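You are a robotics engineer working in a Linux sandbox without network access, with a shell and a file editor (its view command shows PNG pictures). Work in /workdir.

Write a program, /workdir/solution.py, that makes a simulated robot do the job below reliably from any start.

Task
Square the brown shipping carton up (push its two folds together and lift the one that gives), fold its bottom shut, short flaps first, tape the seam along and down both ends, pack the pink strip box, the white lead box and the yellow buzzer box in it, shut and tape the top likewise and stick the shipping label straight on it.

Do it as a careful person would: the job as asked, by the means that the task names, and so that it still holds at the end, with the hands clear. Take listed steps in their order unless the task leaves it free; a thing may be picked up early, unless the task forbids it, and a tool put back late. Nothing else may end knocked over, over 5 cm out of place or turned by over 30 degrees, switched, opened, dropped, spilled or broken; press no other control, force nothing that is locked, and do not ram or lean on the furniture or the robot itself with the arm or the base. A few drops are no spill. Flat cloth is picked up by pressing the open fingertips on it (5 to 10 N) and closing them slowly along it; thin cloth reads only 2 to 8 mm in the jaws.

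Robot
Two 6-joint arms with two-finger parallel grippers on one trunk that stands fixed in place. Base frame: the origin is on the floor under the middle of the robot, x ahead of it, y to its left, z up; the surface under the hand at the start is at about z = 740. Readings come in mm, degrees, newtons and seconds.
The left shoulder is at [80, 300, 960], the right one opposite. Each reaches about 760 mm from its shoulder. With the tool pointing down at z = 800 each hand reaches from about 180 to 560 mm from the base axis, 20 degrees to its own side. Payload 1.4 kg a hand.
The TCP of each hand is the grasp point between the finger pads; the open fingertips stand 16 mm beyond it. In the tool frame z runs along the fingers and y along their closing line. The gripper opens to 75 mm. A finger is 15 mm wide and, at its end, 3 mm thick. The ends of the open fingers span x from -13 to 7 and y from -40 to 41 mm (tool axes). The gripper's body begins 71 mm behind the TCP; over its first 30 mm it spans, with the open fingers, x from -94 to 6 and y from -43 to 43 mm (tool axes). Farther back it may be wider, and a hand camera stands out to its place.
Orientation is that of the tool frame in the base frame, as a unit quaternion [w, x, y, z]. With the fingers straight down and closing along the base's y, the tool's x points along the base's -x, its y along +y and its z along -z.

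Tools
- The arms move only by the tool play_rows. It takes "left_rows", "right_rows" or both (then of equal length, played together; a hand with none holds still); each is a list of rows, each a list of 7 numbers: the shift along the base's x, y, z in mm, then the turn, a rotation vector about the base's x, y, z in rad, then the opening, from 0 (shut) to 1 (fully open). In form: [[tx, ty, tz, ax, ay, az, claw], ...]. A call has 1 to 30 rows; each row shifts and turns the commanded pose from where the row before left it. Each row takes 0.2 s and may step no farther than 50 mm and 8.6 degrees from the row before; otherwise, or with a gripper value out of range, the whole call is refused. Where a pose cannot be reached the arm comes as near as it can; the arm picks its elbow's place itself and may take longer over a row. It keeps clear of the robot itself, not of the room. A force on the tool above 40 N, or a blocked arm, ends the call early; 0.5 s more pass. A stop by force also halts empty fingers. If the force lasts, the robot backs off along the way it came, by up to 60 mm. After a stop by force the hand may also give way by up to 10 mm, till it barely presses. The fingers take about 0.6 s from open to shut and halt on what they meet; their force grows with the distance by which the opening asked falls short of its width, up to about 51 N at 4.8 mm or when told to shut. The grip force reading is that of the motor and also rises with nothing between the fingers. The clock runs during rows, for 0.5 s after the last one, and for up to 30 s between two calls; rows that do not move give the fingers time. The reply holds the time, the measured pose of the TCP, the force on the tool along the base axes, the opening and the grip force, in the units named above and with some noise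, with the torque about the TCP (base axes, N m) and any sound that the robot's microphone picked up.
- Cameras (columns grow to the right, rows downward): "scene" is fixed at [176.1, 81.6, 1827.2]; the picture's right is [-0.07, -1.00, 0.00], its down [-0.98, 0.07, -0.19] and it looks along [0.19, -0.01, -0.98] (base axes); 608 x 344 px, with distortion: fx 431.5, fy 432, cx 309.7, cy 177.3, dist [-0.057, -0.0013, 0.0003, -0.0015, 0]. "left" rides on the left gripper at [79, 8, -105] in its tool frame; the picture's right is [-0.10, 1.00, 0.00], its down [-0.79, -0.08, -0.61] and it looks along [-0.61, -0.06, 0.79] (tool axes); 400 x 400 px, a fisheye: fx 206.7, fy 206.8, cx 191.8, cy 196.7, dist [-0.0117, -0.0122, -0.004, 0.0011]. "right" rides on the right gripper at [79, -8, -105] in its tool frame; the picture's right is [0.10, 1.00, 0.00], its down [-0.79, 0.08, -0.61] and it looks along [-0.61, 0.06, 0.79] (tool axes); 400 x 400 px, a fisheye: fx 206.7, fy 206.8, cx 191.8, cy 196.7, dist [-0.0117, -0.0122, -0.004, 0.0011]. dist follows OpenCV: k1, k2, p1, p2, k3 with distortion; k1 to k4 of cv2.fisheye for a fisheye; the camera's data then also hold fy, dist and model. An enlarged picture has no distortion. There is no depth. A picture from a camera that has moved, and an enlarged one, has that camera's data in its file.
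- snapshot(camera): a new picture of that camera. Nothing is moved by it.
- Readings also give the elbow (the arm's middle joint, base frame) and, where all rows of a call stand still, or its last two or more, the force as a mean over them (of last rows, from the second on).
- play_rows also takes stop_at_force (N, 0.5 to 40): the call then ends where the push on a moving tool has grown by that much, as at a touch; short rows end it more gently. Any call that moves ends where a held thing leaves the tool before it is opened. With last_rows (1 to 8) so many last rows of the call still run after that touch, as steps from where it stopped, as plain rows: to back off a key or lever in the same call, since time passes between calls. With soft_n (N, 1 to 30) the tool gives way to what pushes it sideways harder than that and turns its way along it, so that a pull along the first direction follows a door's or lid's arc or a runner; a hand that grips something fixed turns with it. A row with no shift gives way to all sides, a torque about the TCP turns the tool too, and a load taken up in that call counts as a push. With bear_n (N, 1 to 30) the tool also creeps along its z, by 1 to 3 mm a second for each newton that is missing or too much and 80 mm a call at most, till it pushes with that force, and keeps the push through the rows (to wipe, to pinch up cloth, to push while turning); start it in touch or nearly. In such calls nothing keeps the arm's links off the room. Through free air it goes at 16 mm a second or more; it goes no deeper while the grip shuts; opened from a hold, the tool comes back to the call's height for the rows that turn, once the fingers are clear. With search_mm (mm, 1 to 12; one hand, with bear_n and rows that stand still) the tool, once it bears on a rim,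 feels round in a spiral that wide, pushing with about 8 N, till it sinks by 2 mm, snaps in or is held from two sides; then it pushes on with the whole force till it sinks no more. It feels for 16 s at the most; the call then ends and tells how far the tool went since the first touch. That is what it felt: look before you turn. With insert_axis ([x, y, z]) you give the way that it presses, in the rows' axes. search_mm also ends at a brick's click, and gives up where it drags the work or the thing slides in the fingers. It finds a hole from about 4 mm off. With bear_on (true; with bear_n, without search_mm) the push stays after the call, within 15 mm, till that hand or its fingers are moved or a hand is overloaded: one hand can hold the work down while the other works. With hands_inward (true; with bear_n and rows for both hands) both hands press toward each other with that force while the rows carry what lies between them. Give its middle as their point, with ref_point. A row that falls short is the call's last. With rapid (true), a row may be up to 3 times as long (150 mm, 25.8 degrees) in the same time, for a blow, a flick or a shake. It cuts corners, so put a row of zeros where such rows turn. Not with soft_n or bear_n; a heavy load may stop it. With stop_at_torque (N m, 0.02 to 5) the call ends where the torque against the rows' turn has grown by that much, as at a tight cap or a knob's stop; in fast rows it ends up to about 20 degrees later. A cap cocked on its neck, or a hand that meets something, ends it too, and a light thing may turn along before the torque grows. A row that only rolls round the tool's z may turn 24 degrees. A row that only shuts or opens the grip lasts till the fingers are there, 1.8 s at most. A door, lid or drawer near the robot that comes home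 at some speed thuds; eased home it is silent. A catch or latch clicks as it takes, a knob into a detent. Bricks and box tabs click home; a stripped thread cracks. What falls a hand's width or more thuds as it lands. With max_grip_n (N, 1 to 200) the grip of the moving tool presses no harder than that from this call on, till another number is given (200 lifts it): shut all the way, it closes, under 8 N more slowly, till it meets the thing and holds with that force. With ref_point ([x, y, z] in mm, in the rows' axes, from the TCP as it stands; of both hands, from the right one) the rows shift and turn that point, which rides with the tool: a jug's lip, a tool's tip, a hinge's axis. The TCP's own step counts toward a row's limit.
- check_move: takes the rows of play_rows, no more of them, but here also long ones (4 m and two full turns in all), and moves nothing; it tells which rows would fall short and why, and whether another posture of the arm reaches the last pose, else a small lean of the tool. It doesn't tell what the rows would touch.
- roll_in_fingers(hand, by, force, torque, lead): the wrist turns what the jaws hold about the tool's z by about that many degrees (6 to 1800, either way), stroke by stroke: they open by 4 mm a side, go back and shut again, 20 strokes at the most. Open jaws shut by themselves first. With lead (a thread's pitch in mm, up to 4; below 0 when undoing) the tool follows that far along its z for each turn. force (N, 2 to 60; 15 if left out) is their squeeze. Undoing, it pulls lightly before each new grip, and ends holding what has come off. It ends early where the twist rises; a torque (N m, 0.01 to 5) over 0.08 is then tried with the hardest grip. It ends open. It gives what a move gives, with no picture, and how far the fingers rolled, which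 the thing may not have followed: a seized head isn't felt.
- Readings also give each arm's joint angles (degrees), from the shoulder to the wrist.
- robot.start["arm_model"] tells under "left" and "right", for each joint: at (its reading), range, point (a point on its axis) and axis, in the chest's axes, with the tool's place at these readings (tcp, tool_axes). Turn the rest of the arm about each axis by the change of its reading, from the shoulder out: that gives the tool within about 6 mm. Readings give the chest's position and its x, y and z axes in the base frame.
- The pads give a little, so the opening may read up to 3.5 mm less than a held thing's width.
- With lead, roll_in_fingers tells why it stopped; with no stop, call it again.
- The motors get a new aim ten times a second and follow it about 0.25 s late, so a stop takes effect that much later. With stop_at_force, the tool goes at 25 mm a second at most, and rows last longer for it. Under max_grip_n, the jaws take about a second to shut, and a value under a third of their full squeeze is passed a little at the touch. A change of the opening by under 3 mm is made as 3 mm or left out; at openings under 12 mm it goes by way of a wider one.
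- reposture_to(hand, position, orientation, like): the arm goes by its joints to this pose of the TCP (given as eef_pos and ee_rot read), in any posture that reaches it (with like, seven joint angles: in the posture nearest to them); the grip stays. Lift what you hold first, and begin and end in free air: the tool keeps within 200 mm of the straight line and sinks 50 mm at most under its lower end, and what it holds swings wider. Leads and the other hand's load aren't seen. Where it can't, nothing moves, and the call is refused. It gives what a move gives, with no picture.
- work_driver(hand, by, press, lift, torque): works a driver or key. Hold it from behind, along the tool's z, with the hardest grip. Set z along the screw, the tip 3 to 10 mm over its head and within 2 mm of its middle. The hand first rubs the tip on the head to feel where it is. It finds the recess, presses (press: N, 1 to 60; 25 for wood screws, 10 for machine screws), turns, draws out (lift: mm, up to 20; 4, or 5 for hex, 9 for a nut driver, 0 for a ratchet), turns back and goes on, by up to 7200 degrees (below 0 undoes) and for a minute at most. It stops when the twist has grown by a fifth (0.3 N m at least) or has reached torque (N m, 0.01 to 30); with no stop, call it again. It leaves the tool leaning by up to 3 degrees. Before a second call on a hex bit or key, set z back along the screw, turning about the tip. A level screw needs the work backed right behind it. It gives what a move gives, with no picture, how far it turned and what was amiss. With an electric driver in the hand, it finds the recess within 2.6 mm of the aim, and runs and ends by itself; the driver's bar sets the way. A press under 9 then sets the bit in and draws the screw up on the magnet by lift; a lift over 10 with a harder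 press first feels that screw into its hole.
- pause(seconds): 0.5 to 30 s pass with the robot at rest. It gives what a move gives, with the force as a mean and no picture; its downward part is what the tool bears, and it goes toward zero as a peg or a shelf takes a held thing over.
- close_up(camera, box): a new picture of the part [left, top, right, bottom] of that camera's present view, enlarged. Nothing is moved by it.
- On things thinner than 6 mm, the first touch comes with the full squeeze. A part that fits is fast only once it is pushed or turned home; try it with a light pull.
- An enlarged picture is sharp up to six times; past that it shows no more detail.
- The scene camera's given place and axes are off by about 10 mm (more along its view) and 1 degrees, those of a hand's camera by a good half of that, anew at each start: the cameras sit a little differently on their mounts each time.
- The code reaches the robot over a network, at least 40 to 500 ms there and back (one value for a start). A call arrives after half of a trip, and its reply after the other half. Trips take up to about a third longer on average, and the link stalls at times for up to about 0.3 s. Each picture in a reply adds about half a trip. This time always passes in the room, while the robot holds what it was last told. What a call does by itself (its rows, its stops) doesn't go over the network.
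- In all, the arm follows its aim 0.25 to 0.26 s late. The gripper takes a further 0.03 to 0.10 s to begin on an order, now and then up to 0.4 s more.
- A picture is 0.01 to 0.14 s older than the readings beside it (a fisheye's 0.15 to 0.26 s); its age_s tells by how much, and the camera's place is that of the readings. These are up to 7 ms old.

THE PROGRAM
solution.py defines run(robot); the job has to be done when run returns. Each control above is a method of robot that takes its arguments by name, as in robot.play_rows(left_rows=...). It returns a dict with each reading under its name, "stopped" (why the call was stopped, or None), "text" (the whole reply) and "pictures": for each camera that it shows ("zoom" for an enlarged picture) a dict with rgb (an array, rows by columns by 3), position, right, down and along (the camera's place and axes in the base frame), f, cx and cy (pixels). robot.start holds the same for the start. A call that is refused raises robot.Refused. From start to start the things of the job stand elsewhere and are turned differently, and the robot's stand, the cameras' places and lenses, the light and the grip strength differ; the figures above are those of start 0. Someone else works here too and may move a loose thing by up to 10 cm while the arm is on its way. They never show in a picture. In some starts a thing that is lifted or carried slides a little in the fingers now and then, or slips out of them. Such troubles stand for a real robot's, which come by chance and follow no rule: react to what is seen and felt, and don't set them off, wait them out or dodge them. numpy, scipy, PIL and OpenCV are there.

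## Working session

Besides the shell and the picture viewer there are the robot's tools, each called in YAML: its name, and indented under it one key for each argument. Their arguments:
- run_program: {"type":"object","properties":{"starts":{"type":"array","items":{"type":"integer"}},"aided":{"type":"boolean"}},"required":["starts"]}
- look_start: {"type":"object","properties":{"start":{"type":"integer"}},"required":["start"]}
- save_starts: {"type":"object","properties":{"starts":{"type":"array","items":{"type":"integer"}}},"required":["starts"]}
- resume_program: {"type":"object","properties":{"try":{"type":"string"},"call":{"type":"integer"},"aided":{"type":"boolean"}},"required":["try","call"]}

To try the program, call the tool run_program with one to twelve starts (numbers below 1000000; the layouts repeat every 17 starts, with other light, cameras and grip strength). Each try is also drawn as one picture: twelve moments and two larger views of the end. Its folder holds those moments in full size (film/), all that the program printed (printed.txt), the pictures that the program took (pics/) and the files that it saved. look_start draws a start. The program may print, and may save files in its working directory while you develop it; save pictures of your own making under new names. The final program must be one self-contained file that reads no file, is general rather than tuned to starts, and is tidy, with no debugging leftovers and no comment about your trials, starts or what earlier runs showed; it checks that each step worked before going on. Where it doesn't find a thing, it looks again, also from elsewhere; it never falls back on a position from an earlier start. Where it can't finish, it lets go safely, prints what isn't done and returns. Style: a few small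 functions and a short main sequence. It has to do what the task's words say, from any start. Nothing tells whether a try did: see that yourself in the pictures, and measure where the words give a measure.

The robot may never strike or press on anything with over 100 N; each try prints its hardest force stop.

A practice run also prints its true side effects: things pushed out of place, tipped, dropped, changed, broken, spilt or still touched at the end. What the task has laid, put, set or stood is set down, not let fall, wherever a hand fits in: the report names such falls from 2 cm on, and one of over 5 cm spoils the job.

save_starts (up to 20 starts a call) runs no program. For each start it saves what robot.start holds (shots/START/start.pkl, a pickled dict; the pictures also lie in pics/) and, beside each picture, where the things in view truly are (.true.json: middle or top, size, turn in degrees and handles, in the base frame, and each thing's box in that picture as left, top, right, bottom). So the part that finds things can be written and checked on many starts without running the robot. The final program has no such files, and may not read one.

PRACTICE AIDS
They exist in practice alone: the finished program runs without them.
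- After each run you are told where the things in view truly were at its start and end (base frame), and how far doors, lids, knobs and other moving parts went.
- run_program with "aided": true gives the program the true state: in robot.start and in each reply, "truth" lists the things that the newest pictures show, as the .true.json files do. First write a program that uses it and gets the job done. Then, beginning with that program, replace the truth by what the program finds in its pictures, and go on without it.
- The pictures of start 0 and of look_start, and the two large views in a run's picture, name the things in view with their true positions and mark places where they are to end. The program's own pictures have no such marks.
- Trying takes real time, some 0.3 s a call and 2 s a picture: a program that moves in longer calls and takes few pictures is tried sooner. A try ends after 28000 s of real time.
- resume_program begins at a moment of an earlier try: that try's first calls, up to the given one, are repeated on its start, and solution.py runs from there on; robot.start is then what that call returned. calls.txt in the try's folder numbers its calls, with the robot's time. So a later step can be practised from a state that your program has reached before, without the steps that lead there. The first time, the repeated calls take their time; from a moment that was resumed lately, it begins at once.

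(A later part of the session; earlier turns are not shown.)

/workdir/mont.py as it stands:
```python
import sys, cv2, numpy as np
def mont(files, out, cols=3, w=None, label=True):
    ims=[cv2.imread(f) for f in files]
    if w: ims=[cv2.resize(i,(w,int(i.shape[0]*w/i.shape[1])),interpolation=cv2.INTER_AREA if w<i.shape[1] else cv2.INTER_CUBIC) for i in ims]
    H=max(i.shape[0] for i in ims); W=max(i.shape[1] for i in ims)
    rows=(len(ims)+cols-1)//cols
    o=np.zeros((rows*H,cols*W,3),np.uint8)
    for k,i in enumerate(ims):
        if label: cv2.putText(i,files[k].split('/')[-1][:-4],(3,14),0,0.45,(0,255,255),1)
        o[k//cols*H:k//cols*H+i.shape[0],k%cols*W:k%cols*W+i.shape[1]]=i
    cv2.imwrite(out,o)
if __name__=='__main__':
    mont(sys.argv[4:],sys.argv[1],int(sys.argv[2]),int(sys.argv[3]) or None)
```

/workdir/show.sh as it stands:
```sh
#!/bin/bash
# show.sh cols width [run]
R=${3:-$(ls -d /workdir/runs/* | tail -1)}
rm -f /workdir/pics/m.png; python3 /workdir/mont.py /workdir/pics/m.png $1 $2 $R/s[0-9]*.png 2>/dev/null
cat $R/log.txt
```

```bash
cd /workdir && ./show.sh 3 560 | cut -c1-200
```

```text
    th=87  | c [398.8   7.8 819.5] yaw -83.3 uz -0.01 v [0.99 0.12 0.  ] 
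under t49 l at [296.9  40.6 905.3] err [ 0.6 -1.2 -0.7] 0.3deg F [-0.2 -3.4 -1.1] w 60.4
   under th=86  | c [398.6   7.2 818.5] yaw -83.3 uz -0.00 v [ 0.99  0.12 -0.  ] 
   26 th=86 bB=-1 | c [400.9   8.1 818.5] yaw -84.5 uz -0.00 v [1.  0.1 0. ] 
   0 th=52 bB=-6 fT=1 | c [440.1  52.2 870. ] yaw -83.1 uz 0.00 v [ 0.92  0.11 -0.39] 
shut t52 l at [371.1  48.1 976.2] err [ 0.1 -1.5 -0.7] 0.9deg F [-0.5 -0.5 -3.3] w 2.6
shut t52 r at [ 420.3 -200.6  948.5] err [ 1.5 -1.5 -0.5] 0.6deg F [-6.   1.6 -1.3] w 12.2
   free th=52 bB=-6 | c [436.3  54.1 887.2] yaw -83.9 uz -0.01 v [ 0.91  0.1  -0.4 ] 
   hang th=36 bB=-1 fT=5 | c [410.3  31.3 867.6] yaw -88.4 uz -0.00 v [ 0.03  0.   -1.  ] 
hang t61 l at [465.7  20.9 982.5] err [ 3.7 -4.1  1.5] 1.1deg F [ 4.8 -3.   3. ] w 2.6
CHECKPOINT stood call 45
back t72 r at [453.7 -88.8 973.5] err [-8.3  0.8 -4.9] 2.2deg F [ 2.7  2.  -0.8] w 2.8
   both th=36 bB=-2 fT=1 rB=-1 | c [413.3  33.3 867.9] yaw -87.4 uz -0.00 v [ 0.03  0.   -1.  ] 
UNREACHABLE left [ 462.  185. 1031.] (array([ -6.7,  31.5,  54.3,  89. , -37.7,  81.5]), np.float64(-0.9868097689299162))
   handed th=37 bB=-3 lT=-1 rB=-1 | c [414.2  33.  868. ] yaw -87.8 uz 0.00 v [ 0.03  0.   -1.  ] 
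back [  0.2  78.3 -48.6]
CHECKPOINT held call 60
   wall th=95 bT=2 lT=-1 rB=-1 | c [393.5 -38.7 866.3] yaw -88.7 uz -0.00 v [ 0.  0. -1.] 
wall t89 l at [322.5  81.7 903.4] err [-0.1 -2.5 -3.1] 0.7deg F [-3.   3.8 -0.6] w 74.8
wall t89 r at [459.2 -92.1 969.7] err [-2.8 -2.5  0.4] 0.6deg F [-6.7 -3.5 -0.5] w 2.8
   half th=90 bT=2 lB=27 lT=-1 rB=-1 | c [396.  -29.7 866.3] yaw -89.5 uz -0.00 v [ 0.  0. -1.] 
half t96 l at [336.2  61.  983.7] err [ 3.2 -5.4  6.4] 3.0deg F [-0.1  2.6  6. ] w 74.6
   short th=87 bT=2 lB=86 lT=-1 rB=-1 | c [396.5 -25.8 866.3] yaw -89.2 uz 0.00 v [-0. -0. -1.] 
short t101 l at [338.3  47.7 930.7] err [ 5.3 -2.6  1.8] 1.5deg F [ 0.  -1.8  1.3] w 74.8
   pinch th=87 fB=-2 fT=3 lB=83 lT=-1 rB=-1 | c [388.  -23.7 866.3] yaw -87.9 uz -0.00 v [ 0.  0. -1.] 
pinch t106 l at [317.2  48.6 934.1] err [ 9.2 -2.   2.6] 2.6deg F [0.4 2.2 2.4] w 2.6
CHECKPOINT a call 90
   let go th=88 bB=-4 fT=3 lB=83 lT=-1 rB=-1 | c [382.9 -24.6 868.7] yaw -88.5 uz -0.00 v [ 0.03  0.   -1.  ] 
   half th=98 bB=-11 fB=1 fT=4 lB=60 lT=-1 rB=9 | c [380.4 -10.5 868.6] yaw -88.4 uz 0.00 v [ 0.03  0.   -1.  ] 
half t114 r at [ 438.  -127.2  968.8] err [  1.  -11.3  -9.9] 2.6deg F [ 0.1 -5.8  2. ] w 74.6
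   short th=101 bB=-16 fT=8 lB=60 lT=-1 rB=11 | c [377.3  -5.1 866. ] yaw -87.4 uz -0.00 v [ 0.  0. -1.] 
short t119 r at [ 438.3 -128.   921.4] err [  1.3 -28.2  -8.9] 6.5deg F [-2.2 -8.9  4.9] w 74.6
   pinch th=100 bB=-13 fT=5 lB=58 lT=-1 rB=8 | c [382.5  -2.5 866.4] yaw -85.3 uz -0.00 v [ 0.  0. -1.] 
pinch t124 r at [ 458.7 -110.1  922.4] err [ -3.3 -10.  -10.5] 3.6deg F [ 4.7 -3.5  2. ] w 0.0
   roll th=100 bB=-13 bT=-2 fT=10 lB=58 lT=-1 rB=12 | c [371.3  -5.1 866. ] yaw -87.6 uz 0.00 v [ 0.01  0.   -1.  ] 
roll t127 l at [302.1  49.7 933.1] err [-5.9 -1.   1.6] 1.7deg F [-2.7  3.3  7.4] w 3.0
roll t127 r at [ 480.5 -117.2  984.9] err [ 31.1 -17.1  59. ] 12.6deg F [ 3.7 -9.1 16.3] w 0.0
CHECKPOINT b call 114
```

View /workdir/pics/m.png

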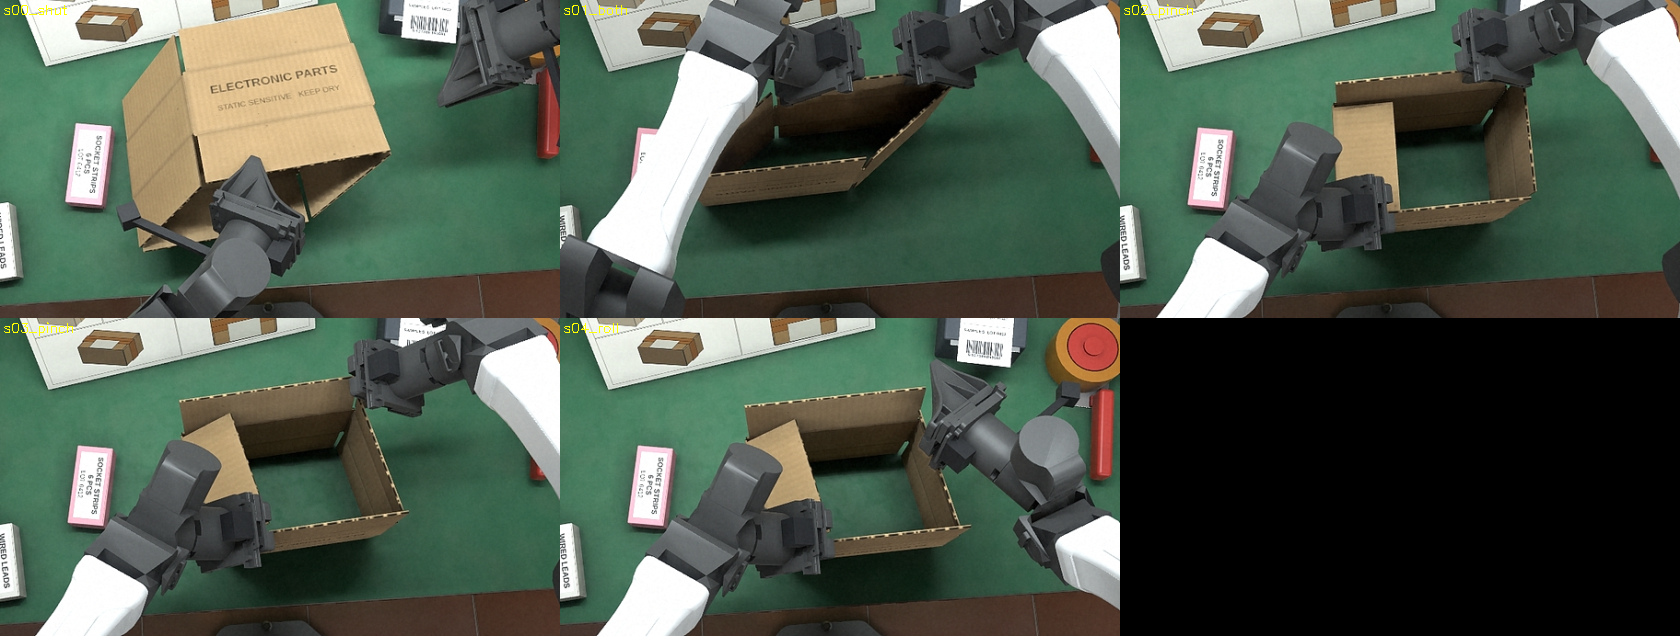

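```bash
cd /workdir; ls; wc -l src/*.py; cat src/kin.py src/rig.py
```

```text
b.sh
build.py
cal3.py
cal4.py
calfit.py
calfit2.py
layouts.py
lib.py
mont.py
pics
runs
shots
show.sh
solution.py
src
start0
t1.py
t2.py
   46 src/cam.py
   92 src/dev.py
   15 src/e10.py
   18 src/e11.py
   23 src/e12.py
   16 src/e13.py
    5 src/e14.py
   11 src/e15.py
   16 src/e16.py
   20 src/e8.py
   10 src/e9.py
   39 src/exp1.py
   21 src/exp2.py
   12 src/exp3.py
   22 src/exp4.py
    2 src/exp5.py
   15 src/exp6.py
   24 src/exp7.py
   31 src/fold.py
    7 src/gun.py
  117 src/kin.py
   63 src/plan.py
  191 src/rig.py
   18 src/sq.py
   19 src/stand.py
   46 src/tip.py
  899 total
import numpy as np
import cv2
from scipy.optimize import least_squares
from scipy.spatial.transform import Rotation

X, Y, Z = np.eye(3)
SIDE = {'left': 1, 'right': -1}
DOWN = np.diag([-1.0, 1.0, -1.0])
JOINT_LOW = np.array([-140, -88, 16, -88, -88, -118.0])
JOINT_HIGH = np.array([140, 118, 175, 88, 88, 118.0])
WRIST_IN_TOOL = np.array([-44.0, 0.0, -166.3])
UPPER_ARM, FOREARM, FOREARM_BEND, WRIST_LINK = 264.0, 252.25, np.radians(13.77), 74.0


def vec(*values):
    return np.array(values, float)


def unit(v):
    return np.asarray(v, float) / np.linalg.norm(v)


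def turn(axis, degrees):
    """Rotation matrix about an axis."""
    return cv2.Rodrigues(unit(axis) * np.radians(degrees))[0]


def rotvec(R):
    return Rotation.from_matrix(R).as_rotvec()


def pose(p=(0, 0, 0), R=np.eye(3)):
    T = np.eye(4)
    T[:3, :3], T[:3, 3] = R, p
    return T


def inv(T):
    return pose(-T[:3, :3].T @ T[:3, 3], T[:3, :3].T)


def apply(T, points):
    return np.asarray(points, float) @ T[:3, :3].T + T[:3, 3]


def shifted(T, by):
    return pose(T[:3, 3] + by, T[:3, :3])


def about(point, axis, degrees):
    """Motion that turns about a line through a point."""
    R = turn(axis, degrees)
    return pose(point - R @ point, R)


def axes(z, x=None, y=None):
    """Tool orientation from the finger direction z and roughly one more axis."""
    z = unit(z)
    y = unit(np.cross(z, x)) if y is None else unit(y - z * np.dot(y, z))
    return np.column_stack([np.cross(y, z), y, z])


def blend(A, B, s):
    R = cv2.Rodrigues(s * rotvec(B[:3, :3] @ A[:3, :3].T))[0] @ A[:3, :3]
    return pose(A[:3, 3] + s * (B[:3, 3] - A[:3, 3]), R)


def gap(A, B):
    """Distance in mm and angle in degrees between two poses."""
    return np.linalg.norm(A[:3, 3] - B[:3, 3]), np.degrees(np.linalg.norm(rotvec(B[:3, :3] @ A[:3, :3].T)))


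def arm_base(hand):
    return vec(60, 300 * SIDE[hand], 960)


def chain(hand, q):
    """Tool pose, joint points and joint axes for the joint angles q (degrees)."""
    slew = turn(Z, q[0])
    out, across = slew @ X, slew @ Y
    lean = np.radians([q[1], q[1] + q[2], q[1] + q[2] + q[3]]) - [0, FOREARM_BEND, 0]
    points = [arm_base(hand), arm_base(hand) + 20 * out]
    for length, a in zip((UPPER_ARM, FOREARM, WRIST_LINK), lean):
        points.append(points[-1] + length * (np.sin(a) * out + np.cos(a) * Z))
    pitched = slew @ turn(Y, q[1] + q[2] + q[3] - 180)
    R = pitched @ turn(X, q[4]) @ DOWN @ turn(Z, q[5])
    T = pose(points[-1] - R @ WRIST_IN_TOOL, R)
    return T, np.array(points + points[-1:]), np.array([Z, across, across, across, pitched @ X, R[:, 2]])


def joints_for(hand, T):
    """Joint angles (degrees) of a tool pose, and how many degrees they keep from their ends."""
    R = T[:3, :3]
    wrist = apply(T, WRIST_IN_TOOL) - arm_base(hand)
    slew = np.arctan2(wrist[1], wrist[0])
    out, across = vec(np.cos(slew), np.sin(slew), 0), vec(-np.sin(slew), np.cos(slew), 0)
    swing = np.arcsin(np.clip(R[:, 2] @ across, -1, 1))
    pitch = np.arctan2(R[:, 2] @ out, R[2, 2]) % (2 * np.pi)
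    r, z = wrist @ out - 20 - WRIST_LINK * np.sin(pitch), wrist[2] - WRIST_LINK * np.cos(pitch)
    c = (r * r + z * z - UPPER_ARM ** 2 - FOREARM ** 2) / (2 * UPPER_ARM * FOREARM)
    bend = np.arccos(np.clip(c, -1, 1))
    shoulder = np.arctan2(r, z) - np.arctan2(FOREARM * np.sin(bend), UPPER_ARM + FOREARM * np.cos(bend))
    elbow = bend + FOREARM_BEND
    hinge = -np.cos(pitch) * out + np.sin(pitch) * Z
    roll = np.arctan2(hinge @ R[:, 1], -hinge @ R[:, 0])
    q = np.degrees([slew, shoulder, elbow, pitch - shoulder - elbow, swing, roll])
    return q, min((q - JOINT_LOW).min(), (JOINT_HIGH - q).min()) - 100 * max(0.0, c - 1)


def read_pose(reply, hand):
    w, x, y, z = reply[hand + '_ee_rot']
    return pose(reply[hand + '_eef_pos'], Rotation.from_quat([x, y, z, w]).as_matrix())


def read_joints(reply, hand):
    a, s = reply[hand + '_joint angles'], SIDE[hand]
    return vec(-s * a[0], a[1], a[3], a[4], s * (a[5] - 90), -s * a[6])
from kin import *
from cam import *
from plan import *

JOINT_LAG = vec(0.3, 1.0, 0.9, 0.7, 0.9, 0.6)
JOINT_GIVE = vec(0.06, 0.085, 0.11, 0.5, 0.5, 0.5)
JOINT_SPRING = np.radians(vec(80, 80, 80, 10, 10, 10))
TIP = vec(-3, 0, 16)


def weight_torques(hand, q):
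    """Rough torque (N m) of the arm's own weight about each joint."""
    T, points, directions = chain(hand, q)
    masses = vec(1.3, 0.9, 0.45, 0.35, 0.55, 0.1)
    places = np.vstack([(points[1:4] + points[2:5]) / 2, apply(T, [(-44, 0, -150), (-44, 0, -90), (70, 0, -110)])])
    first = [0, 0, 1, 2, 3, 4]
    moments = np.array([masses[k:] @ (places[k:] - points[j]) for j, k in enumerate(first)])
    return 0.00981 * (moments[:, 0] * directions[:, 1] - moments[:, 1] * directions[:, 0])


class Arm:
    """One arm: its calibration, its aim, the push it keeps up and what was last commanded."""

    def __init__(self, hand, reply):
        self.hand = hand
        self.offset, self.mount = np.zeros(6), np.eye(4)
        self.claw = min(1.0, reply[hand + '_grip_width'] / 75)
        self.point, self.weight, self.weight_at, self.held = TIP, 0.0, np.zeros(3), ()
        self.read(reply)
        self.rest_here(reply)

    def rest_here(self, reply):
        """At the start and after a stop, the commanded pose is the measured one."""
        self.sent = read_pose(reply, self.hand)
        self.push, self.lead, self.trim = np.zeros(3), np.zeros(6), np.zeros(6)
        self.aim = self.at()

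    def read(self, reply):
        self.q = read_joints(reply, self.hand)
        self.width, self.force = reply[self.hand + '_grip_width'], np.array(reply[self.hand + '_wrist_force'])

    def error(self, q):
        return self.offset + JOINT_GIVE * weight_torques(self.hand, q)

    def strain(self):
        """Degrees by which the joints trail their command beyond friction."""
        trail = joints_for(self.hand, self.sent)[0] - self.q
        return trail - np.clip(trail, -JOINT_LAG, JOINT_LAG)

    def at(self):
        """Where the tool truly is."""
        return chain(self.hand, self.q + self.error(self.q) - JOINT_GIVE * JOINT_SPRING * self.strain())[0]

    def motor_joints(self, T):
        q = joints_for(self.hand, T)[0]
        return q - self.error(q)

    def margin(self, T):
        q, free = joints_for(self.hand, T)
        q = q - self.offset
        return min((q - JOINT_LOW).min(), (JOINT_HIGH - q).min()) + min(0.0, free + 2)

    def effort(self, q, push):
        """Extra joint angles that make the tool push with this force and bear its load."""
        T, points, directions = chain(self.hand, q)
        moments = np.cross(apply(T, self.point) - points, push) + np.cross(apply(T, self.weight_at) - points, self.weight * Z)
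        return (moments * directions).sum(1) / 1000 * (1 / JOINT_SPRING + JOINT_GIVE)

    def command(self, T, push):
        """The pose to command, led a little so that joint friction does not leave the tool behind."""
        q = self.motor_joints(T)
        self.lead = np.clip(self.lead + np.clip(4 * (q - self.motor_joints(self.aim)), -1.2, 1.2), -JOINT_LAG, JOINT_LAG)
        self.aim, self.push = T, push
        return self.pose_for(q + self.lead + self.trim + self.effort(q, push))

    def pose_for(self, q):
        return chain(self.hand, np.clip(q, JOINT_LOW + 0.7, JOINT_HIGH - 0.7))[0]

    def row(self, T):
        step = np.r_[T[:3, 3] - self.sent[:3, 3], rotvec(T[:3, :3] @ self.sent[:3, :3].T), self.claw]
        self.sent = T
        return step.tolist()


class Rig:
    def __init__(self, robot):
        self.robot, self.reply = robot, robot.start
        self.arms = {hand: Arm(hand, robot.start) for hand in SIDE}
        self.blocks = {}

    def send(self, commands, **options):
        """Play commanded poses, one a row; steps that are too long for a row are split."""
        fine = {h: [self.arms[h].sent] for h in commands}
        for goals in zip(*commands.values()):
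            starts = [poses[-1] for poses in fine.values()]
            parts = int(max(max(gap(a, b) / vec(48, 8.3)) for a, b in zip(starts, goals))) + 1
            for poses, a, b in zip(fine.values(), starts, goals):
                poses += [blend(a, b, (k + 1) / parts) for k in range(parts)]
        for i in range(1, len(poses), 30):
            rows = {h + '_rows': [self.arms[h].row(T) for T in fine[h][i:i + 30]] for h in fine}
            self.reply = self.robot.play_rows(**rows, **options)
            for arm in self.arms.values():
                arm.read(self.reply)
            if self.reply['stopped'] or 'out of reach' in self.reply['text']:
                log('STOP', self.reply['stopped'] or [l for l in self.reply['text'].split('\n') if 'reach' in l])
                for h in SIDE if self.reply['stopped'] else fine:
                    self.arms[h].rest_here(self.reply)
                return False
        return True

    def move(self, paths, claw=None, push=None, speed=100.0, spin=25.0, rest=0, **options):
        """Both hands pass their poses together, at mm and degrees a second at most, and build up a push."""
        size = max(len(p) if isinstance(p, list) else 1 for p in paths.values())

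        def spread(first, values):
            values = [first] + (values if isinstance(values, list) else [values])
            return values + values[-1:] * (size + 1 - len(values))
        pushes = {h: spread(self.arms[h].push, (push or {}).get(h, self.arms[h].push)) for h in paths}
        paths = {h: spread(self.arms[h].aim, p) for h, p in paths.items()}
        seconds = [max(max(*(gap(paths[h][k], paths[h][k + 1]) / vec(speed, spin)),
                           np.linalg.norm(pushes[h][k + 1] - pushes[h][k]) / 20, 1e-4) for h in paths) for k in range(size)]
        clock = np.r_[0, np.cumsum(seconds)]
        marks = np.interp(np.linspace(0, clock[-1], int(np.ceil(clock[-1] / 0.2)) + 1)[1:], clock, np.arange(size + 1))
        marks = [(min(int(m), size - 1), m - min(int(m), size - 1)) for m in list(marks) + [size] * rest]
        commands = {}
        for h, p in paths.items():
            arm, f = self.arms[h], pushes[h]
            arm.claw = (claw or {}).get(h, arm.claw)
            poses = [blend(p[k], p[k + 1], s) for k, s in marks]
            worst = min(poses, key=arm.margin)
            if arm.margin(worst) < 0:
                log('UNREACHABLE', h, worst[:3, 3], joints_for(h, worst))
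            commands[h] = [arm.command(T, f[k] + s * (f[k + 1] - f[k])) for T, (k, s) in zip(poses, marks)]
        return self.send(commands, **options)

    def swing(self, goals, claw=None):
        """A move through free air, straight in the joints."""
        ends = {h: (joints_for(h, self.arms[h].aim)[0], joints_for(h, T)[0]) for h, T in goals.items()}
        paths = {h: [chain(h, a + (b - a) * s)[0] for s in np.linspace(0, 1, 9)[1:]] for h, (a, b) in ends.items()}
        return self.move(paths, claw, speed=170, spin=32)

    def room(self, hand, skip=()):
        """A function that tells how far spheres of this arm keep from everything known."""
        other = self.arms['left' if hand == 'right' else 'right']
        others = balls(other.hand, joints_for(other.hand, other.aim)[0], other.width, other.held)
        blocks = FIXED + [b for name, b in self.blocks.items() if name not in skip]
        return lambda spheres: clearance(spheres, blocks, others)

    def travel(self, hand, goal, claw=None, speed=170, spin=35):
        """A planned move through free air."""
        arm = self.arms[hand]
        width = max(arm.width, 75 * (claw or 0))
        way, free = plan_path(joints_for(hand, arm.aim)[0], joints_for(hand, goal)[0], lambda q: balls(hand, q, width, arm.held), self.room(hand))
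        if free < 0:
            log('TIGHT', hand, free, goal[:3, 3])
        return self.move({hand: [chain(hand, q)[0] for q in way]}, None if claw is None else {hand: claw}, speed=speed, spin=spin)

    def settle(self, *hands, within=2.0, tries=3):
        """Small corrections in free air until the tools are at their aims."""
        for _ in range(tries):
            commands = {}
            for h in hands:
                arm = self.arms[h]
                if np.linalg.norm(apply(arm.at(), arm.point) - apply(arm.aim, arm.point)) > within:
                    goal = arm.motor_joints(arm.aim)
                    held = arm.trim + arm.effort(goal, arm.push)
                    miss, pull = goal - arm.q, joints_for(h, arm.sent)[0] - held - arm.q
                    way = np.sign(miss)
                    lead = way * np.clip(way * pull, 0.7 * JOINT_LAG, 3 * JOINT_LAG)
                    arm.lead = np.where(np.abs(miss) > 0.15, lead, pull - miss)
                    commands[h] = [arm.pose_for(goal + arm.lead + held)]
            if not commands:
                break
            self.send(commands)

    def grip(self, claw, **options):
        for h, opening in claw.items():
            self.arms[h].claw = opening
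        return self.send({h: [self.arms[h].sent] for h in claw}, **options)

    def look(self, camera, box=None):
        if box is None:
            view = View(self.robot.snapshot(camera=camera)['pictures'][camera])
        else:
            view = View(self.robot.close_up(camera=camera, box=[int(b) for b in box])['pictures']['zoom'])
        view.camera, view.given = camera, view.T
        if camera in self.arms:
            arm = self.arms[camera]
            view.q = arm.q
            view.T = arm.at() @ inv(chain(camera, arm.q)[0]) @ view.given @ arm.mount
        return view
```

```bash
cd /workdir; cat src/plan.py src/dev.py src/cam.py
```

```text
from kin import *

TABLE = 740.0
FIXED = [(pose((0, 0, TABLE - 200)), (2000, 2000, 200)), (pose((0, 0, 672)), (160, 430, 200)),
         (pose((60, 300, 900)), (62, 62, 85)), (pose((60, -300, 900)), (62, 62, 85))]


def balls(hand, q, width, held=()):
    """Spheres (x, y, z, radius) that cover the hand, the forearm and what the hand holds."""
    T, points, _ = chain(hand, q)
    finger = [(-3, 2, 9, 8), (-7, 6, -12, 13), (-10, 12, -38, 17), (-38, 10, -45, 15), (-10, 24, -72, 20), (-72, 16, -72, 20)]
    own = [(x, s * (y + width / 2), z, r) for x, y, z, r in finger for s in (1, -1)]
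    own += [(-20, 0, -98, 36), (-66, 0, -98, 34), (79, 8 * SIDE[hand], -105, 22), (38, 0, -118, 14), (-44, 0, -135, 36)]
    own = np.array(own + list(held), float)
    own[:, :3] = apply(T, own[:, :3])
    arm = [np.r_[points[4], 40]] + [np.r_[points[3] + s * (points[2] - points[3]), 40] for s in (0, 0.25, 0.5, 0.75, 1)]
    return np.vstack([own, arm])


def clearance(spheres, blocks, others=None):
    """Least distance of spheres from blocks (pose, half sizes) and from other spheres."""
    least = np.inf
    for T, half in blocks:
        d = np.abs((spheres[:, :3] - T[:3, 3]) @ T[:3, :3]) - half
        least = min(least, (np.linalg.norm(d.clip(0), axis=1) + d.max(1).clip(None, 0) - spheres[:, 3]).min())
    if others is not None:
        apart = np.linalg.norm(spheres[:, None, :3] - others[:, :3], axis=2) - spheres[:, 3:] - others[:, 3]
        least = min(least, apart.min() - 10)
    return least


def plan_path(start, goal, shape, room, want=22.0):
    """Joint angles from start to goal that keep shape(q) clear by room(spheres), with as few bends as needed."""
    ends = [(shape(q), room(shape(q))) for q in (start, goal)]

    def steps(a, b):
        return np.linspace(a, b, int(np.abs(b - a).max() / 3) + 2)[1:]

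    def slack(way, floor):
        least = 0.0
        for q in way[np.argsort(np.arange(len(way)) * 0.618 % 1)]:
            s = shape(q)
            need = min([want] + [free - 2 + 0.12 * np.abs(s - end).max() for end, free in ends])
            least = min(least, room(s) - need)
            if least <= floor:
                break
        return least
    random = np.random.default_rng(0)
    high = vec((start[0] + goal[0]) / 2, -5, 80, 50, 0, (start[5] + goal[5]) / 2)
    best, score = None, -np.inf
    for k in range(500):
        shares = [(), (0.5,), (0.15, 0.85)][min(k, 1 + k % 2)]
        lift, wide = random.uniform(0, min(1, 0.15 + k / 60)), min(35, 4 + k / 6)
        vias = [start + s * (goal - start) for s in shares]
        vias = [np.clip(q + lift * (high - q) + random.normal(0, wide, 6) * (1, .6, .8, 1, 1, 1), JOINT_LOW + 6, JOINT_HIGH - 6) for q in vias]
        corners = [start] + vias + [goal]
        way = np.vstack([steps(a, b) for a, b in zip(corners, corners[1:])])
        free = slack(way, score)
        if free > score:
            best, score = way, free
        if score >= 0:
            break
    return best, score
import pickle, os, time
np.set_printoptions(precision=1,suppress=True,linewidth=200)
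_logf=open('log.txt','w')
def log(*a): print(*a,file=_logf,flush=True)
def status(rig,tag='',hands=SIDE):
    for h in hands:
        a=rig.arms[h]; T=a.at()
        log(tag,'t%.0f'%rig.reply['time'],h[0],'at',T[:3,3],'err',T[:3,3]-a.aim[:3,3],'%.1fdeg'%gap(T,a.aim)[1],'F',a.force,'w',a.width)
SHOTS=[]
def shot(rig,tag,camera='scene',at=None,size=200):
    box=None
    if at is not None:
        v=View(rig.robot.start['pictures'][camera]) if camera=='scene' and 'scene' in rig.robot.start.get('pictures',{}) else rig.look(camera)
        c=v.project(vec(*at)); r=size*v.f[0]/np.linalg.norm(vec(*at)-v.T[:3,3]); H,W=v.rgb.shape[:2]; a=W/H
        box=[max(0,c[0]-r*a),max(0,c[1]-r),min(W,c[0]+r*a),min(H,c[1]+r)]
    v=rig.look(camera,box); cv2.imwrite('s%02d_%s.png'%(len(SHOTS),tag),v.rgb[:,:,::-1]); v.tag=tag; SHOTS.append(v)
    pickle.dump([s.__dict__ for s in SHOTS],open('shots.pkl','wb'))
    return v
def cal0(rig):
    rig.arms['left'].offset=vec(-0.5,-0.8,-0.38,-3.0,-0.65,0.13); rig.arms['right'].offset=vec(-0.5,-0.7,-0.1,2.8,0.25,0.76)
    for a in rig.arms.values(): a.aim=a.at()
def truth(rig,cam='scene',say=True,r=None):
    r=r or rig.robot.snapshot(camera=cam); T={t['name'].replace('brown shipping carton','c').strip():t for t in r['truth']}
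    if say: log('   T:',' '.join('%s=%.0f'%(''.join(w[0] for w in n.split()[1:]) if not n.startswith('c b') else 'K'+''.join(w[0] for w in n.split()[2:]),t['now']) for n,t in sorted(T.items()) if 'now' in t), {n:(t.get('centre',t.get('top')),t['yaw'],t.get('tilt')) for n,t in T.items() if n in ('c','c inside')})
    return T
def tool(p,z,x=None,y=None,point=TIP):
    R=axes(z,x=x,y=y); return pose(np.asarray(p,float)-R@point,R)
def jac(h,q,point=(0,0,0)):
    T,P,ax=chain(h,q); return np.cross(ax,apply(T,point)-P)/1000, ax
def torques(rig,h):
    a=rig.arms[h]; Jv,Jw=jac(h,a.q); tau=Jv@a.force+Jw@np.array(rig.reply[h+'_torque'])
    log('     ',h[0],'dq',a.q-joints_for(h,a.sent)[0],'tau',np.array2string(tau,precision=2))
def brief(rig,cam='scene'):
    T=truth(rig,cam,False); c=T.get('c',{}); w=[T[n]['now'] for n in ('c left wall','c right wall') if n in T]
    log('     wall',w,c.get('centre'),c.get('yaw'),c.get('tilt'),'back',T.get('c back wall',{}).get('centre')); return T
def flat_frame(T):
    t=T['c inside']; R=turn(Z,t['yaw']); return pose(vec(*t['top'][:2],740)+44.5*R[:,1],R)
class Counted:
    """Counts calls, so that a stage can be resumed."""
    def __init__(s,robot,n=0): s.__dict__.update(_r=robot,n=n,start=robot.start,Refused=robot.Refused)
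    def __getattr__(s,k):
        f=getattr(s._r,k)
        def g(**a):
            s.n+=1; return f(**a)
        return g
def save(rig,name,**extra):
    arms={h:a.__dict__ for h,a in rig.arms.items()}
    pickle.dump((rig.robot.n,arms,extra),open('ck_%s.pkl'%name,'wb')); log('CHECKPOINT',name,'call',rig.robot.n)
def begin(robot,ck=None):
    rig=Rig(Counted(robot))
    if ck is None: return rig,{}
    n,arms,extra=pickle.load(open('/workdir/runs/%s.pkl'%ck,'rb')); rig.robot.n=n
    for h in arms: rig.arms[h].__dict__.update(arms[h])
    return rig,extra
def ang(rig,tag='',cam='scene'):
    T=truth(rig,cam,False); k={'left':'l','right':'r','front':'f','back':'b'}
    s=' '.join('%s%s=%.0f'%(k[n.split()[1]],n.split()[2][0].upper(),t['now']) for n,t in sorted(T.items()) if 'now' in t and (abs(t['now'])>1) and n!='c back wall')
    c=T.get('c',{}); log('  ',tag,s,c.get('centre',''),c.get('yaw',''),c.get('tilt','')); return T
HAND_PTS=np.array([(0,40,16),(0,-40,16),(-94,43,-71),(-94,-43,-71),(0,75,-71),(0,-75,-71),(-94,43,-101),(-94,-43,-101),(100,0,-95),(100,0,-125),(-44,0,-166),(-80,0,-166)],float)
def can(rig,h,poses):
    prev=rig.arms[h].sent; rows=[]
    for B in poses: rows.append(np.r_[B[:3,3]-prev[:3,3],rotvec(B[:3,:3]@prev[:3,:3].T),1].tolist()); prev=B
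    return rig.robot.check_move(**{h+'_rows':rows})['text']
def cparts(th):
    c,s=np.cos(np.radians(th)),np.sin(np.radians(th)); P={}
    for n,p,h in (('front',(-75*c,-75*s-2),50.5),('back',(75*c,75*s+2),50.5),('left',(-110-2*s,2*c),46.5),('right',(110+2*s,-2*c),46.5)):
        P['c %s wall'%n if n!='front' else 'c']=('centre',vec(p[0],0,p[1]))
        P['c %s bottom flap'%n]=('pivot',vec(p[0],-h,p[1])); P['c %s top flap'%n]=('pivot',vec(p[0],h,p[1]))
    return P
def ctruth(rig,tag='',say=True):
    """true carton frame (centre; u, v, w), wall angle, things"""
    T={}
    for c in ('scene','left','right'):
        T.update(truth(rig,c,False))
        if sum(k.startswith('c ') for k in T)>=7: break
    th=next((T[k]['now'] if k!='c back wall' else 180-T[k]['now'] for k in ('c left wall','c right wall','c back wall') if k in T),90)
    P=cparts(th); ks=[k for k in P if k in T]; A=[P[k][1] for k in ks]; B=[vec(*T[k][P[k][0]]) for k in ks]; a,b=np.mean(A,0),np.mean(B,0)
    A=[p-a for p in A]; B=[p-b for p in B]
    for k in ks:
        if 'flap' in k and k.split()[1] in('front','back'):
            A.append(X*60*(1 if k in('c back bottom flap','c front top flap') else -1)); B.append(60*vec(*T[k]['axis']))
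    R=Rotation.align_vectors(np.array(B),np.array(A))[0].as_matrix(); K=pose(b-R@a,R)
    if say:
        s=' '.join('%s%s=%.0f'%(n.split()[1][0],n.split()[2][0].upper(),t['now']) for n,t in sorted(T.items()) if 'flap' in n and abs(t['now'])>1)
        log('  ',tag,'th=%.0f'%th,s,'| c',K[:3,3],'yaw %.1f'%np.degrees(np.arctan2(R[1,0],R[0,0])),'uz %.2f'%R[2,0],'v',np.array2string(R[:,1],precision=2),[(n,t) for n,t in T.items() if 'tape' in n and 'gun' not in n] or '')
    note(rig,K,th,T); return K,th,T
def note(rig,K,th,T):
    c,s=np.cos(np.radians(th)),np.sin(np.radians(th)); hv=128
    rig.blocks['carton']=(K,(114+75*abs(c),hv,75*s+4))
    for k,t in T.items():
        if 'box' in k or 'feeder' in k: rig.blocks[k]=(pose(t['centre'],turn(Z,t['yaw'])),vec(*t.get('size',(120,118,75)))/2)
    rig.blocks.setdefault('leaflet',(pose((760,100,900)),(130,260,170)))
from kin import *


class View:
    """A picture with its lens and its pose T (camera to base frame)."""

    def __init__(self, picture):
        self.rgb = np.ascontiguousarray(picture['rgb'])
        u, _, vt = np.linalg.svd(np.column_stack([picture[k] for k in ('right', 'down', 'along')]))
        self.T = pose(picture['position'], u @ vt)
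        self.f = vec(picture['f'], picture.get('fy', picture['f']))
        self.c = vec(picture['cx'], picture['cy'])
        self.model, self.dist = picture.get('model'), np.asarray(picture.get('dist', []), float)

    def project(self, points, T=None):
        """Pixels of points in the base frame; nan where the lens cannot see them."""
        p = apply(inv(self.T if T is None else T), points)
        side = np.maximum(np.hypot(p[..., 0], p[..., 1]), 1e-9)
        angle, k = np.arctan2(side, p[..., 2]), self.dist
        if self.model == 'fisheye':
            a = angle ** 2
            r = angle * (1 + a * (k[0] + a * (k[1] + a * (k[2] + a * k[3]))))
            xy = p[..., :2] * np.where(angle < 1.25, r / side, np.nan)[..., None]
        else:
            xy = p[..., :2] / np.where(angle < 1.05, p[..., 2], np.nan)[..., None]
            if len(k):
                x, y = xy[..., 0], xy[..., 1]
                a = x * x + y * y
                g = 1 + a * (k[0] + a * (k[1] + a * k[4]))
                xy = np.stack([x * g + 2 * k[2] * x * y + k[3] * (a + 2 * x * x),
                               y * g + 2 * k[3] * x * y + k[2] * (a + 2 * y * y)], -1)
        return xy * self.f + self.c

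    def rays(self, pixels):
        """Unit directions in the base frame through these pixels."""
        px = np.asarray(pixels, float).reshape(-1, 1, 2)
        K = np.array([[self.f[0], 0, self.c[0]], [0, self.f[1], self.c[1]], [0, 0, 1]])
        undo = cv2.fisheye.undistortPoints if self.model == 'fisheye' else cv2.undistortPoints
        xy = undo(px, K, self.dist if len(self.dist) else np.zeros(5)).reshape(-1, 2)
        d = np.column_stack([xy, np.ones(len(xy))]) @ self.T[:3, :3].T
        return d / np.linalg.norm(d, axis=1, keepdims=True)

    def on_level(self, pixels, z):
        """Where the rays through these pixels meet the height z."""
        d = self.rays(pixels)
        return self.T[:3, 3] + d * ((z - self.T[2, 3]) / d[:, 2])[:, None]
```

```bash
cd /workdir; cat src/sq.py src/stand.py src/fold.py src/gun.py src/e15.py; cat b.sh show.sh
```

```text
def square0(rig):
    cal0(rig); L,R=rig.arms['left'],rig.arms['right']
    C=pose((392,86,740),turn(Z,-87)); u,v=C[:3,0],C[:3,1]
    P=lambda a,z:apply(C,(a,0,z))
    G=12
    l=lambda a,z,k=0.7:tool(P(a,z),-Z+k*u,x=-v); r=lambda a,z,k=0.58:tool(P(a,z),-Z-k*u,x=-v,point=TIP+(0,G/2+3,0))
    rig.move({'left':l(-122,60,0),'right':r(380,60)},claw={'left':0,'right':G/75})
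    rig.move({'left':l(-122,3,0),'right':r(380,15)},speed=60); rig.settle('left','right')
    rig.move({'left':l(-25,0,0)},speed=30); rig.move({'left':l(-35,3,0)},speed=30)
    C=flat_frame(truth(rig)); u,v=C[:3,0],C[:3,1]
    rig.move({'left':l(-120,4),'right':r(272,12)},speed=60); rig.settle('left','right')
    rig.move({'left':l(-118,0),'right':r(268,5)},speed=30)
    rig.move({'left':l(-113,0),'right':r(258,5)},speed=30); status(rig,'touch')
    rig.move({'left':l(-113,0),'right':r(258,7)},push={'left':18*u-3*Z,'right':-18*u},speed=30)
    for th,F in ((7,18),(12,16),(18,13),(25,10),(45,7),(70,5),(86,4)):
        a=np.radians(th); k=0.58+th/90*0.3
        rig.move({'left':l(-114,0),'right':r(110+150*np.cos(a),4+150*np.sin(a),k)},push={'left':F*u-3*Z,'right':-F*(u*np.cos(a*.4)+Z*np.sin(a*.3))},speed=40)
    ang(rig,'squared'); return C
def stand0(rig,K,th,S,g=28,b=38,up=-50):
    L,R=rig.arms['left'],rig.arms['right']; u,v=K[:3,0],K[:3,1]
    B=K@pose(cparts(th)['c back wall'][1]); edge=apply(B,(up,-127.5,0)); far=apply(K,cparts(th)['c'][1]+(0,127.5,-2))
    gg,bb=np.radians([g,b]); f=v*np.cos(gg)-Z*np.sin(gg); n=v*np.sin(gg)+Z*np.cos(gg)
    Rt=axes(f*np.cos(bb)+u*np.sin(bb),x=-u)
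    P=lambda tilt,off,deep=22:pose(apply(about(far,u,-tilt),edge)+f*deep+n*off,Rt)
    rig.move({'left':shifted(L.aim,-35*u+15*Z)},push={'left':0*Z}); rig.move({'left':shifted(L.aim,-10*u+60*Z)})
    rig.travel('left',shifted(P(0,8,-30),-25*u),60/75); rig.settle('left')
    rig.move({'left':[shifted(P(0,10,0),-12*u),P(0,22)]},speed=50); rig.settle('left'); status(rig,'under',['left']); ctruth(rig,'under')
    rig.move({'left':P(1,11)},claw={'left':26/75},speed=60); ctruth(rig,'26')
    goals={'left':[P(8,6),P(16,2),P(24,0)],'right':[shifted(R.aim,30*u+40*Z),shifted(R.aim,70*u+50*Z)]}
    if not rig.move(goals,claw={'left':0},push={'right':0*Z},speed=160): rig.move({h:p[-1] for h,p in goals.items()},claw={'left':0})
    ctruth(rig,'0'); status(rig,'shut'); shot(rig,'shut',at=(380,0,880),size=200)
    rig.move({'right':shifted(R.aim,90*u-40*v-20*Z),'left':shifted(L.aim,25*Z)}); ctruth(rig,'free')
    A=L.aim; Bq=S@pose((up,77,77-22+8),axes((np.sin(bb),0,-np.cos(bb)),x=-X))
    rig.move({'left':[shifted(blend(A,Bq,s),Z*48*np.sin(np.pi*s)) for s in np.linspace(0,1,7)[1:]]}); rig.settle('left'); ctruth(rig,'hang'); status(rig,'hang',['left'])
def hold_back(rig,S,lift=0):
    t=lambda p:end_tool(S,1,p,40)
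    rig.travel('right',t((105,77,100+lift)),50/75); rig.settle('right'); rig.move({'right':t((52,77,42+lift))},speed=60); rig.settle('right'); rig.grip({'right':0}); status(rig,'back',['right'])
def end_tool(S,side,p,b,finger=0,roll=0):
    """Tool entering the mouth from one end, jaws across the seam; p is a fingertip (finger: its offset along w)."""
    b=np.radians(b); R=turn(X,roll)@axes(vec(-side*np.sin(b),0,-np.cos(b)),x=vec(side,0,-1))
    return S@pose(vec(*p)-R@TIP-turn(X,roll)@Y*finger,R)
def fold_short(rig,h,S,b):
    """inner finger folds the short flap, then the jaws pinch the long flap"""
    side=-SIDE[h]; u=S[:3,0]; t=lambda p,f=-38*side:end_tool(S,side,p,b,f); path=[]; push=[]
    rig.move({h:t((side*135,side*14,62))},push={h:0*Z},speed=60); rig.settle(h)
    for a,r in ((0,67),(20,66),(40,64),(60,60),(78,55),(93,50)):
        a=np.radians(a); o=9
        path.append(t((side*(112-r*np.sin(a)+o*np.cos(a)),side*14,-4+r*np.cos(a)+o*np.sin(a)))); push.append(3.5*(-side*u*np.cos(a)-Z*np.sin(a)))
    rig.move({h:path[:3]},push={h:push[:3]},speed=40); ctruth(rig,'half'); status(rig,'half',[h])
    rig.move({h:path[3:]},push={h:push[3:]},speed=40); rig.settle(h); ctruth(rig,'short'); status(rig,'short',[h])
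    P=t((side*62,side*77,5),0)
    rig.move({h:P},speed=40); rig.settle(h); rig.grip({h:0}); ctruth(rig,'pinch'); status(rig,'pinch',[h]); shot(rig,'pinch',at=(380,0,900),size=200)
    return P
def fold_a(rig,S,th):
    lt=lambda p:end_tool(S,-1,p,48,38); u=S[:3,0]
    def wall(t,d=100,o=10,h=-20):
        t=np.radians(t); return (-110-d*np.cos(t)-o*np.sin(t),75-d*np.sin(t)+o*np.cos(t),h)
    rig.travel('left',lt(wall(th,o=60,h=40)),1)
    rig.move({'left':lt(wall(th,o=35))}); rig.settle('left')
    rig.move({'left':[lt(wall(t)) for t in np.linspace(th,104,8)]},push={'left':[3*u]*8},speed=50); rig.move({'right':shifted(rig.arms['right'].aim,-9*Z)}); rig.settle('right'); ctruth(rig,'wall'); status(rig,'wall')
    rig.move({'left':lt((-138,-14,0))},push={'left':0*u},speed=60)
    fold_short(rig,'left',S,48)
def fold_b(rig,S):
    L,R=rig.arms['left'],rig.arms['right']
    rt=lambda p,b=42:end_tool(S,1,p,b)
    rig.grip({'right':1}); rig.move({'right':[rt((75,70,70)),rt((105,60,88)),rt((145,52,85))]}); ctruth(rig,'let go')
    P=fold_short(rig,'right',S,42)
    rig.move({'right':[about(apply(S,(0,77,0)),S[:3,0],a)@P for a in (20,40,58)]},speed=40); ctruth(rig,'roll'); status(rig,'roll'); shot(rig,'roll',at=(380,0,900),size=200)
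ROLLER=vec(141.5,-50.5,0)
def gun_grip(t=25,x=-58,z=-6):
    t=np.radians(t); return tool((x,-17,z),(np.sin(t),0,-np.cos(t)),x=-X,point=np.zeros(3))
def gun_at(p,s,a):
    """Gun frame with the roller's middle at p, travel s, lean a."""
    a=np.radians(a); xg=-np.cos(a)*Z+np.sin(a)*s; yg=-np.sin(a)*Z-np.cos(a)*s
    R=np.column_stack([xg,yg,np.cross(xg,yg)]); return pose(p-R@ROLLER,R)
def run(robot):
    rig,ex=begin(robot,'046_start0/ck_sq'); L,R=rig.arms['left'],rig.arms['right']
    K,th,T=ctruth(rig); S=pose((385,-25,918),turn(Z,-90)); u=S[:3,0]
    stand0(rig,K,th,S); save(rig,'stood')
    hold_back(rig,S,8); ctruth(rig,'both'); shot(rig,'both',at=(380,0,900),size=200)
    rig.grip({'left':40/75}); rig.move({'left':[shifted(L.aim,-35*u+40*Z),shifted(L.aim,-90*u+60*Z),shifted(L.aim,-160*u+50*Z)]})
    K,th,T=ctruth(rig,'handed'); B=apply(K,cparts(th)['c back wall'][1]); log('back',apply(inv(S),B))
    S=shifted(S,u*apply(inv(S),B)[0])
    if th<20 or K[2,1]>-.97: return
    save(rig,'held',S=S,th=th)
    fold_a(rig,S,th); save(rig,'a',S=S); fold_b(rig,S); save(rig,'b',S=S)
cd /workdir; python3 build.py src/kin.py src/cam.py src/plan.py src/rig.py src/dev.py "$@"
#!/bin/bash
# show.sh cols width [run]
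R=${3:-$(ls -d /workdir/runs/* | tail -1)}
rm -f /workdir/pics/m.png; python3 /workdir/mont.py /workdir/pics/m.png $1 $2 $R/s[0-9]*.png 2>/dev/null
cat $R/log.txt
```

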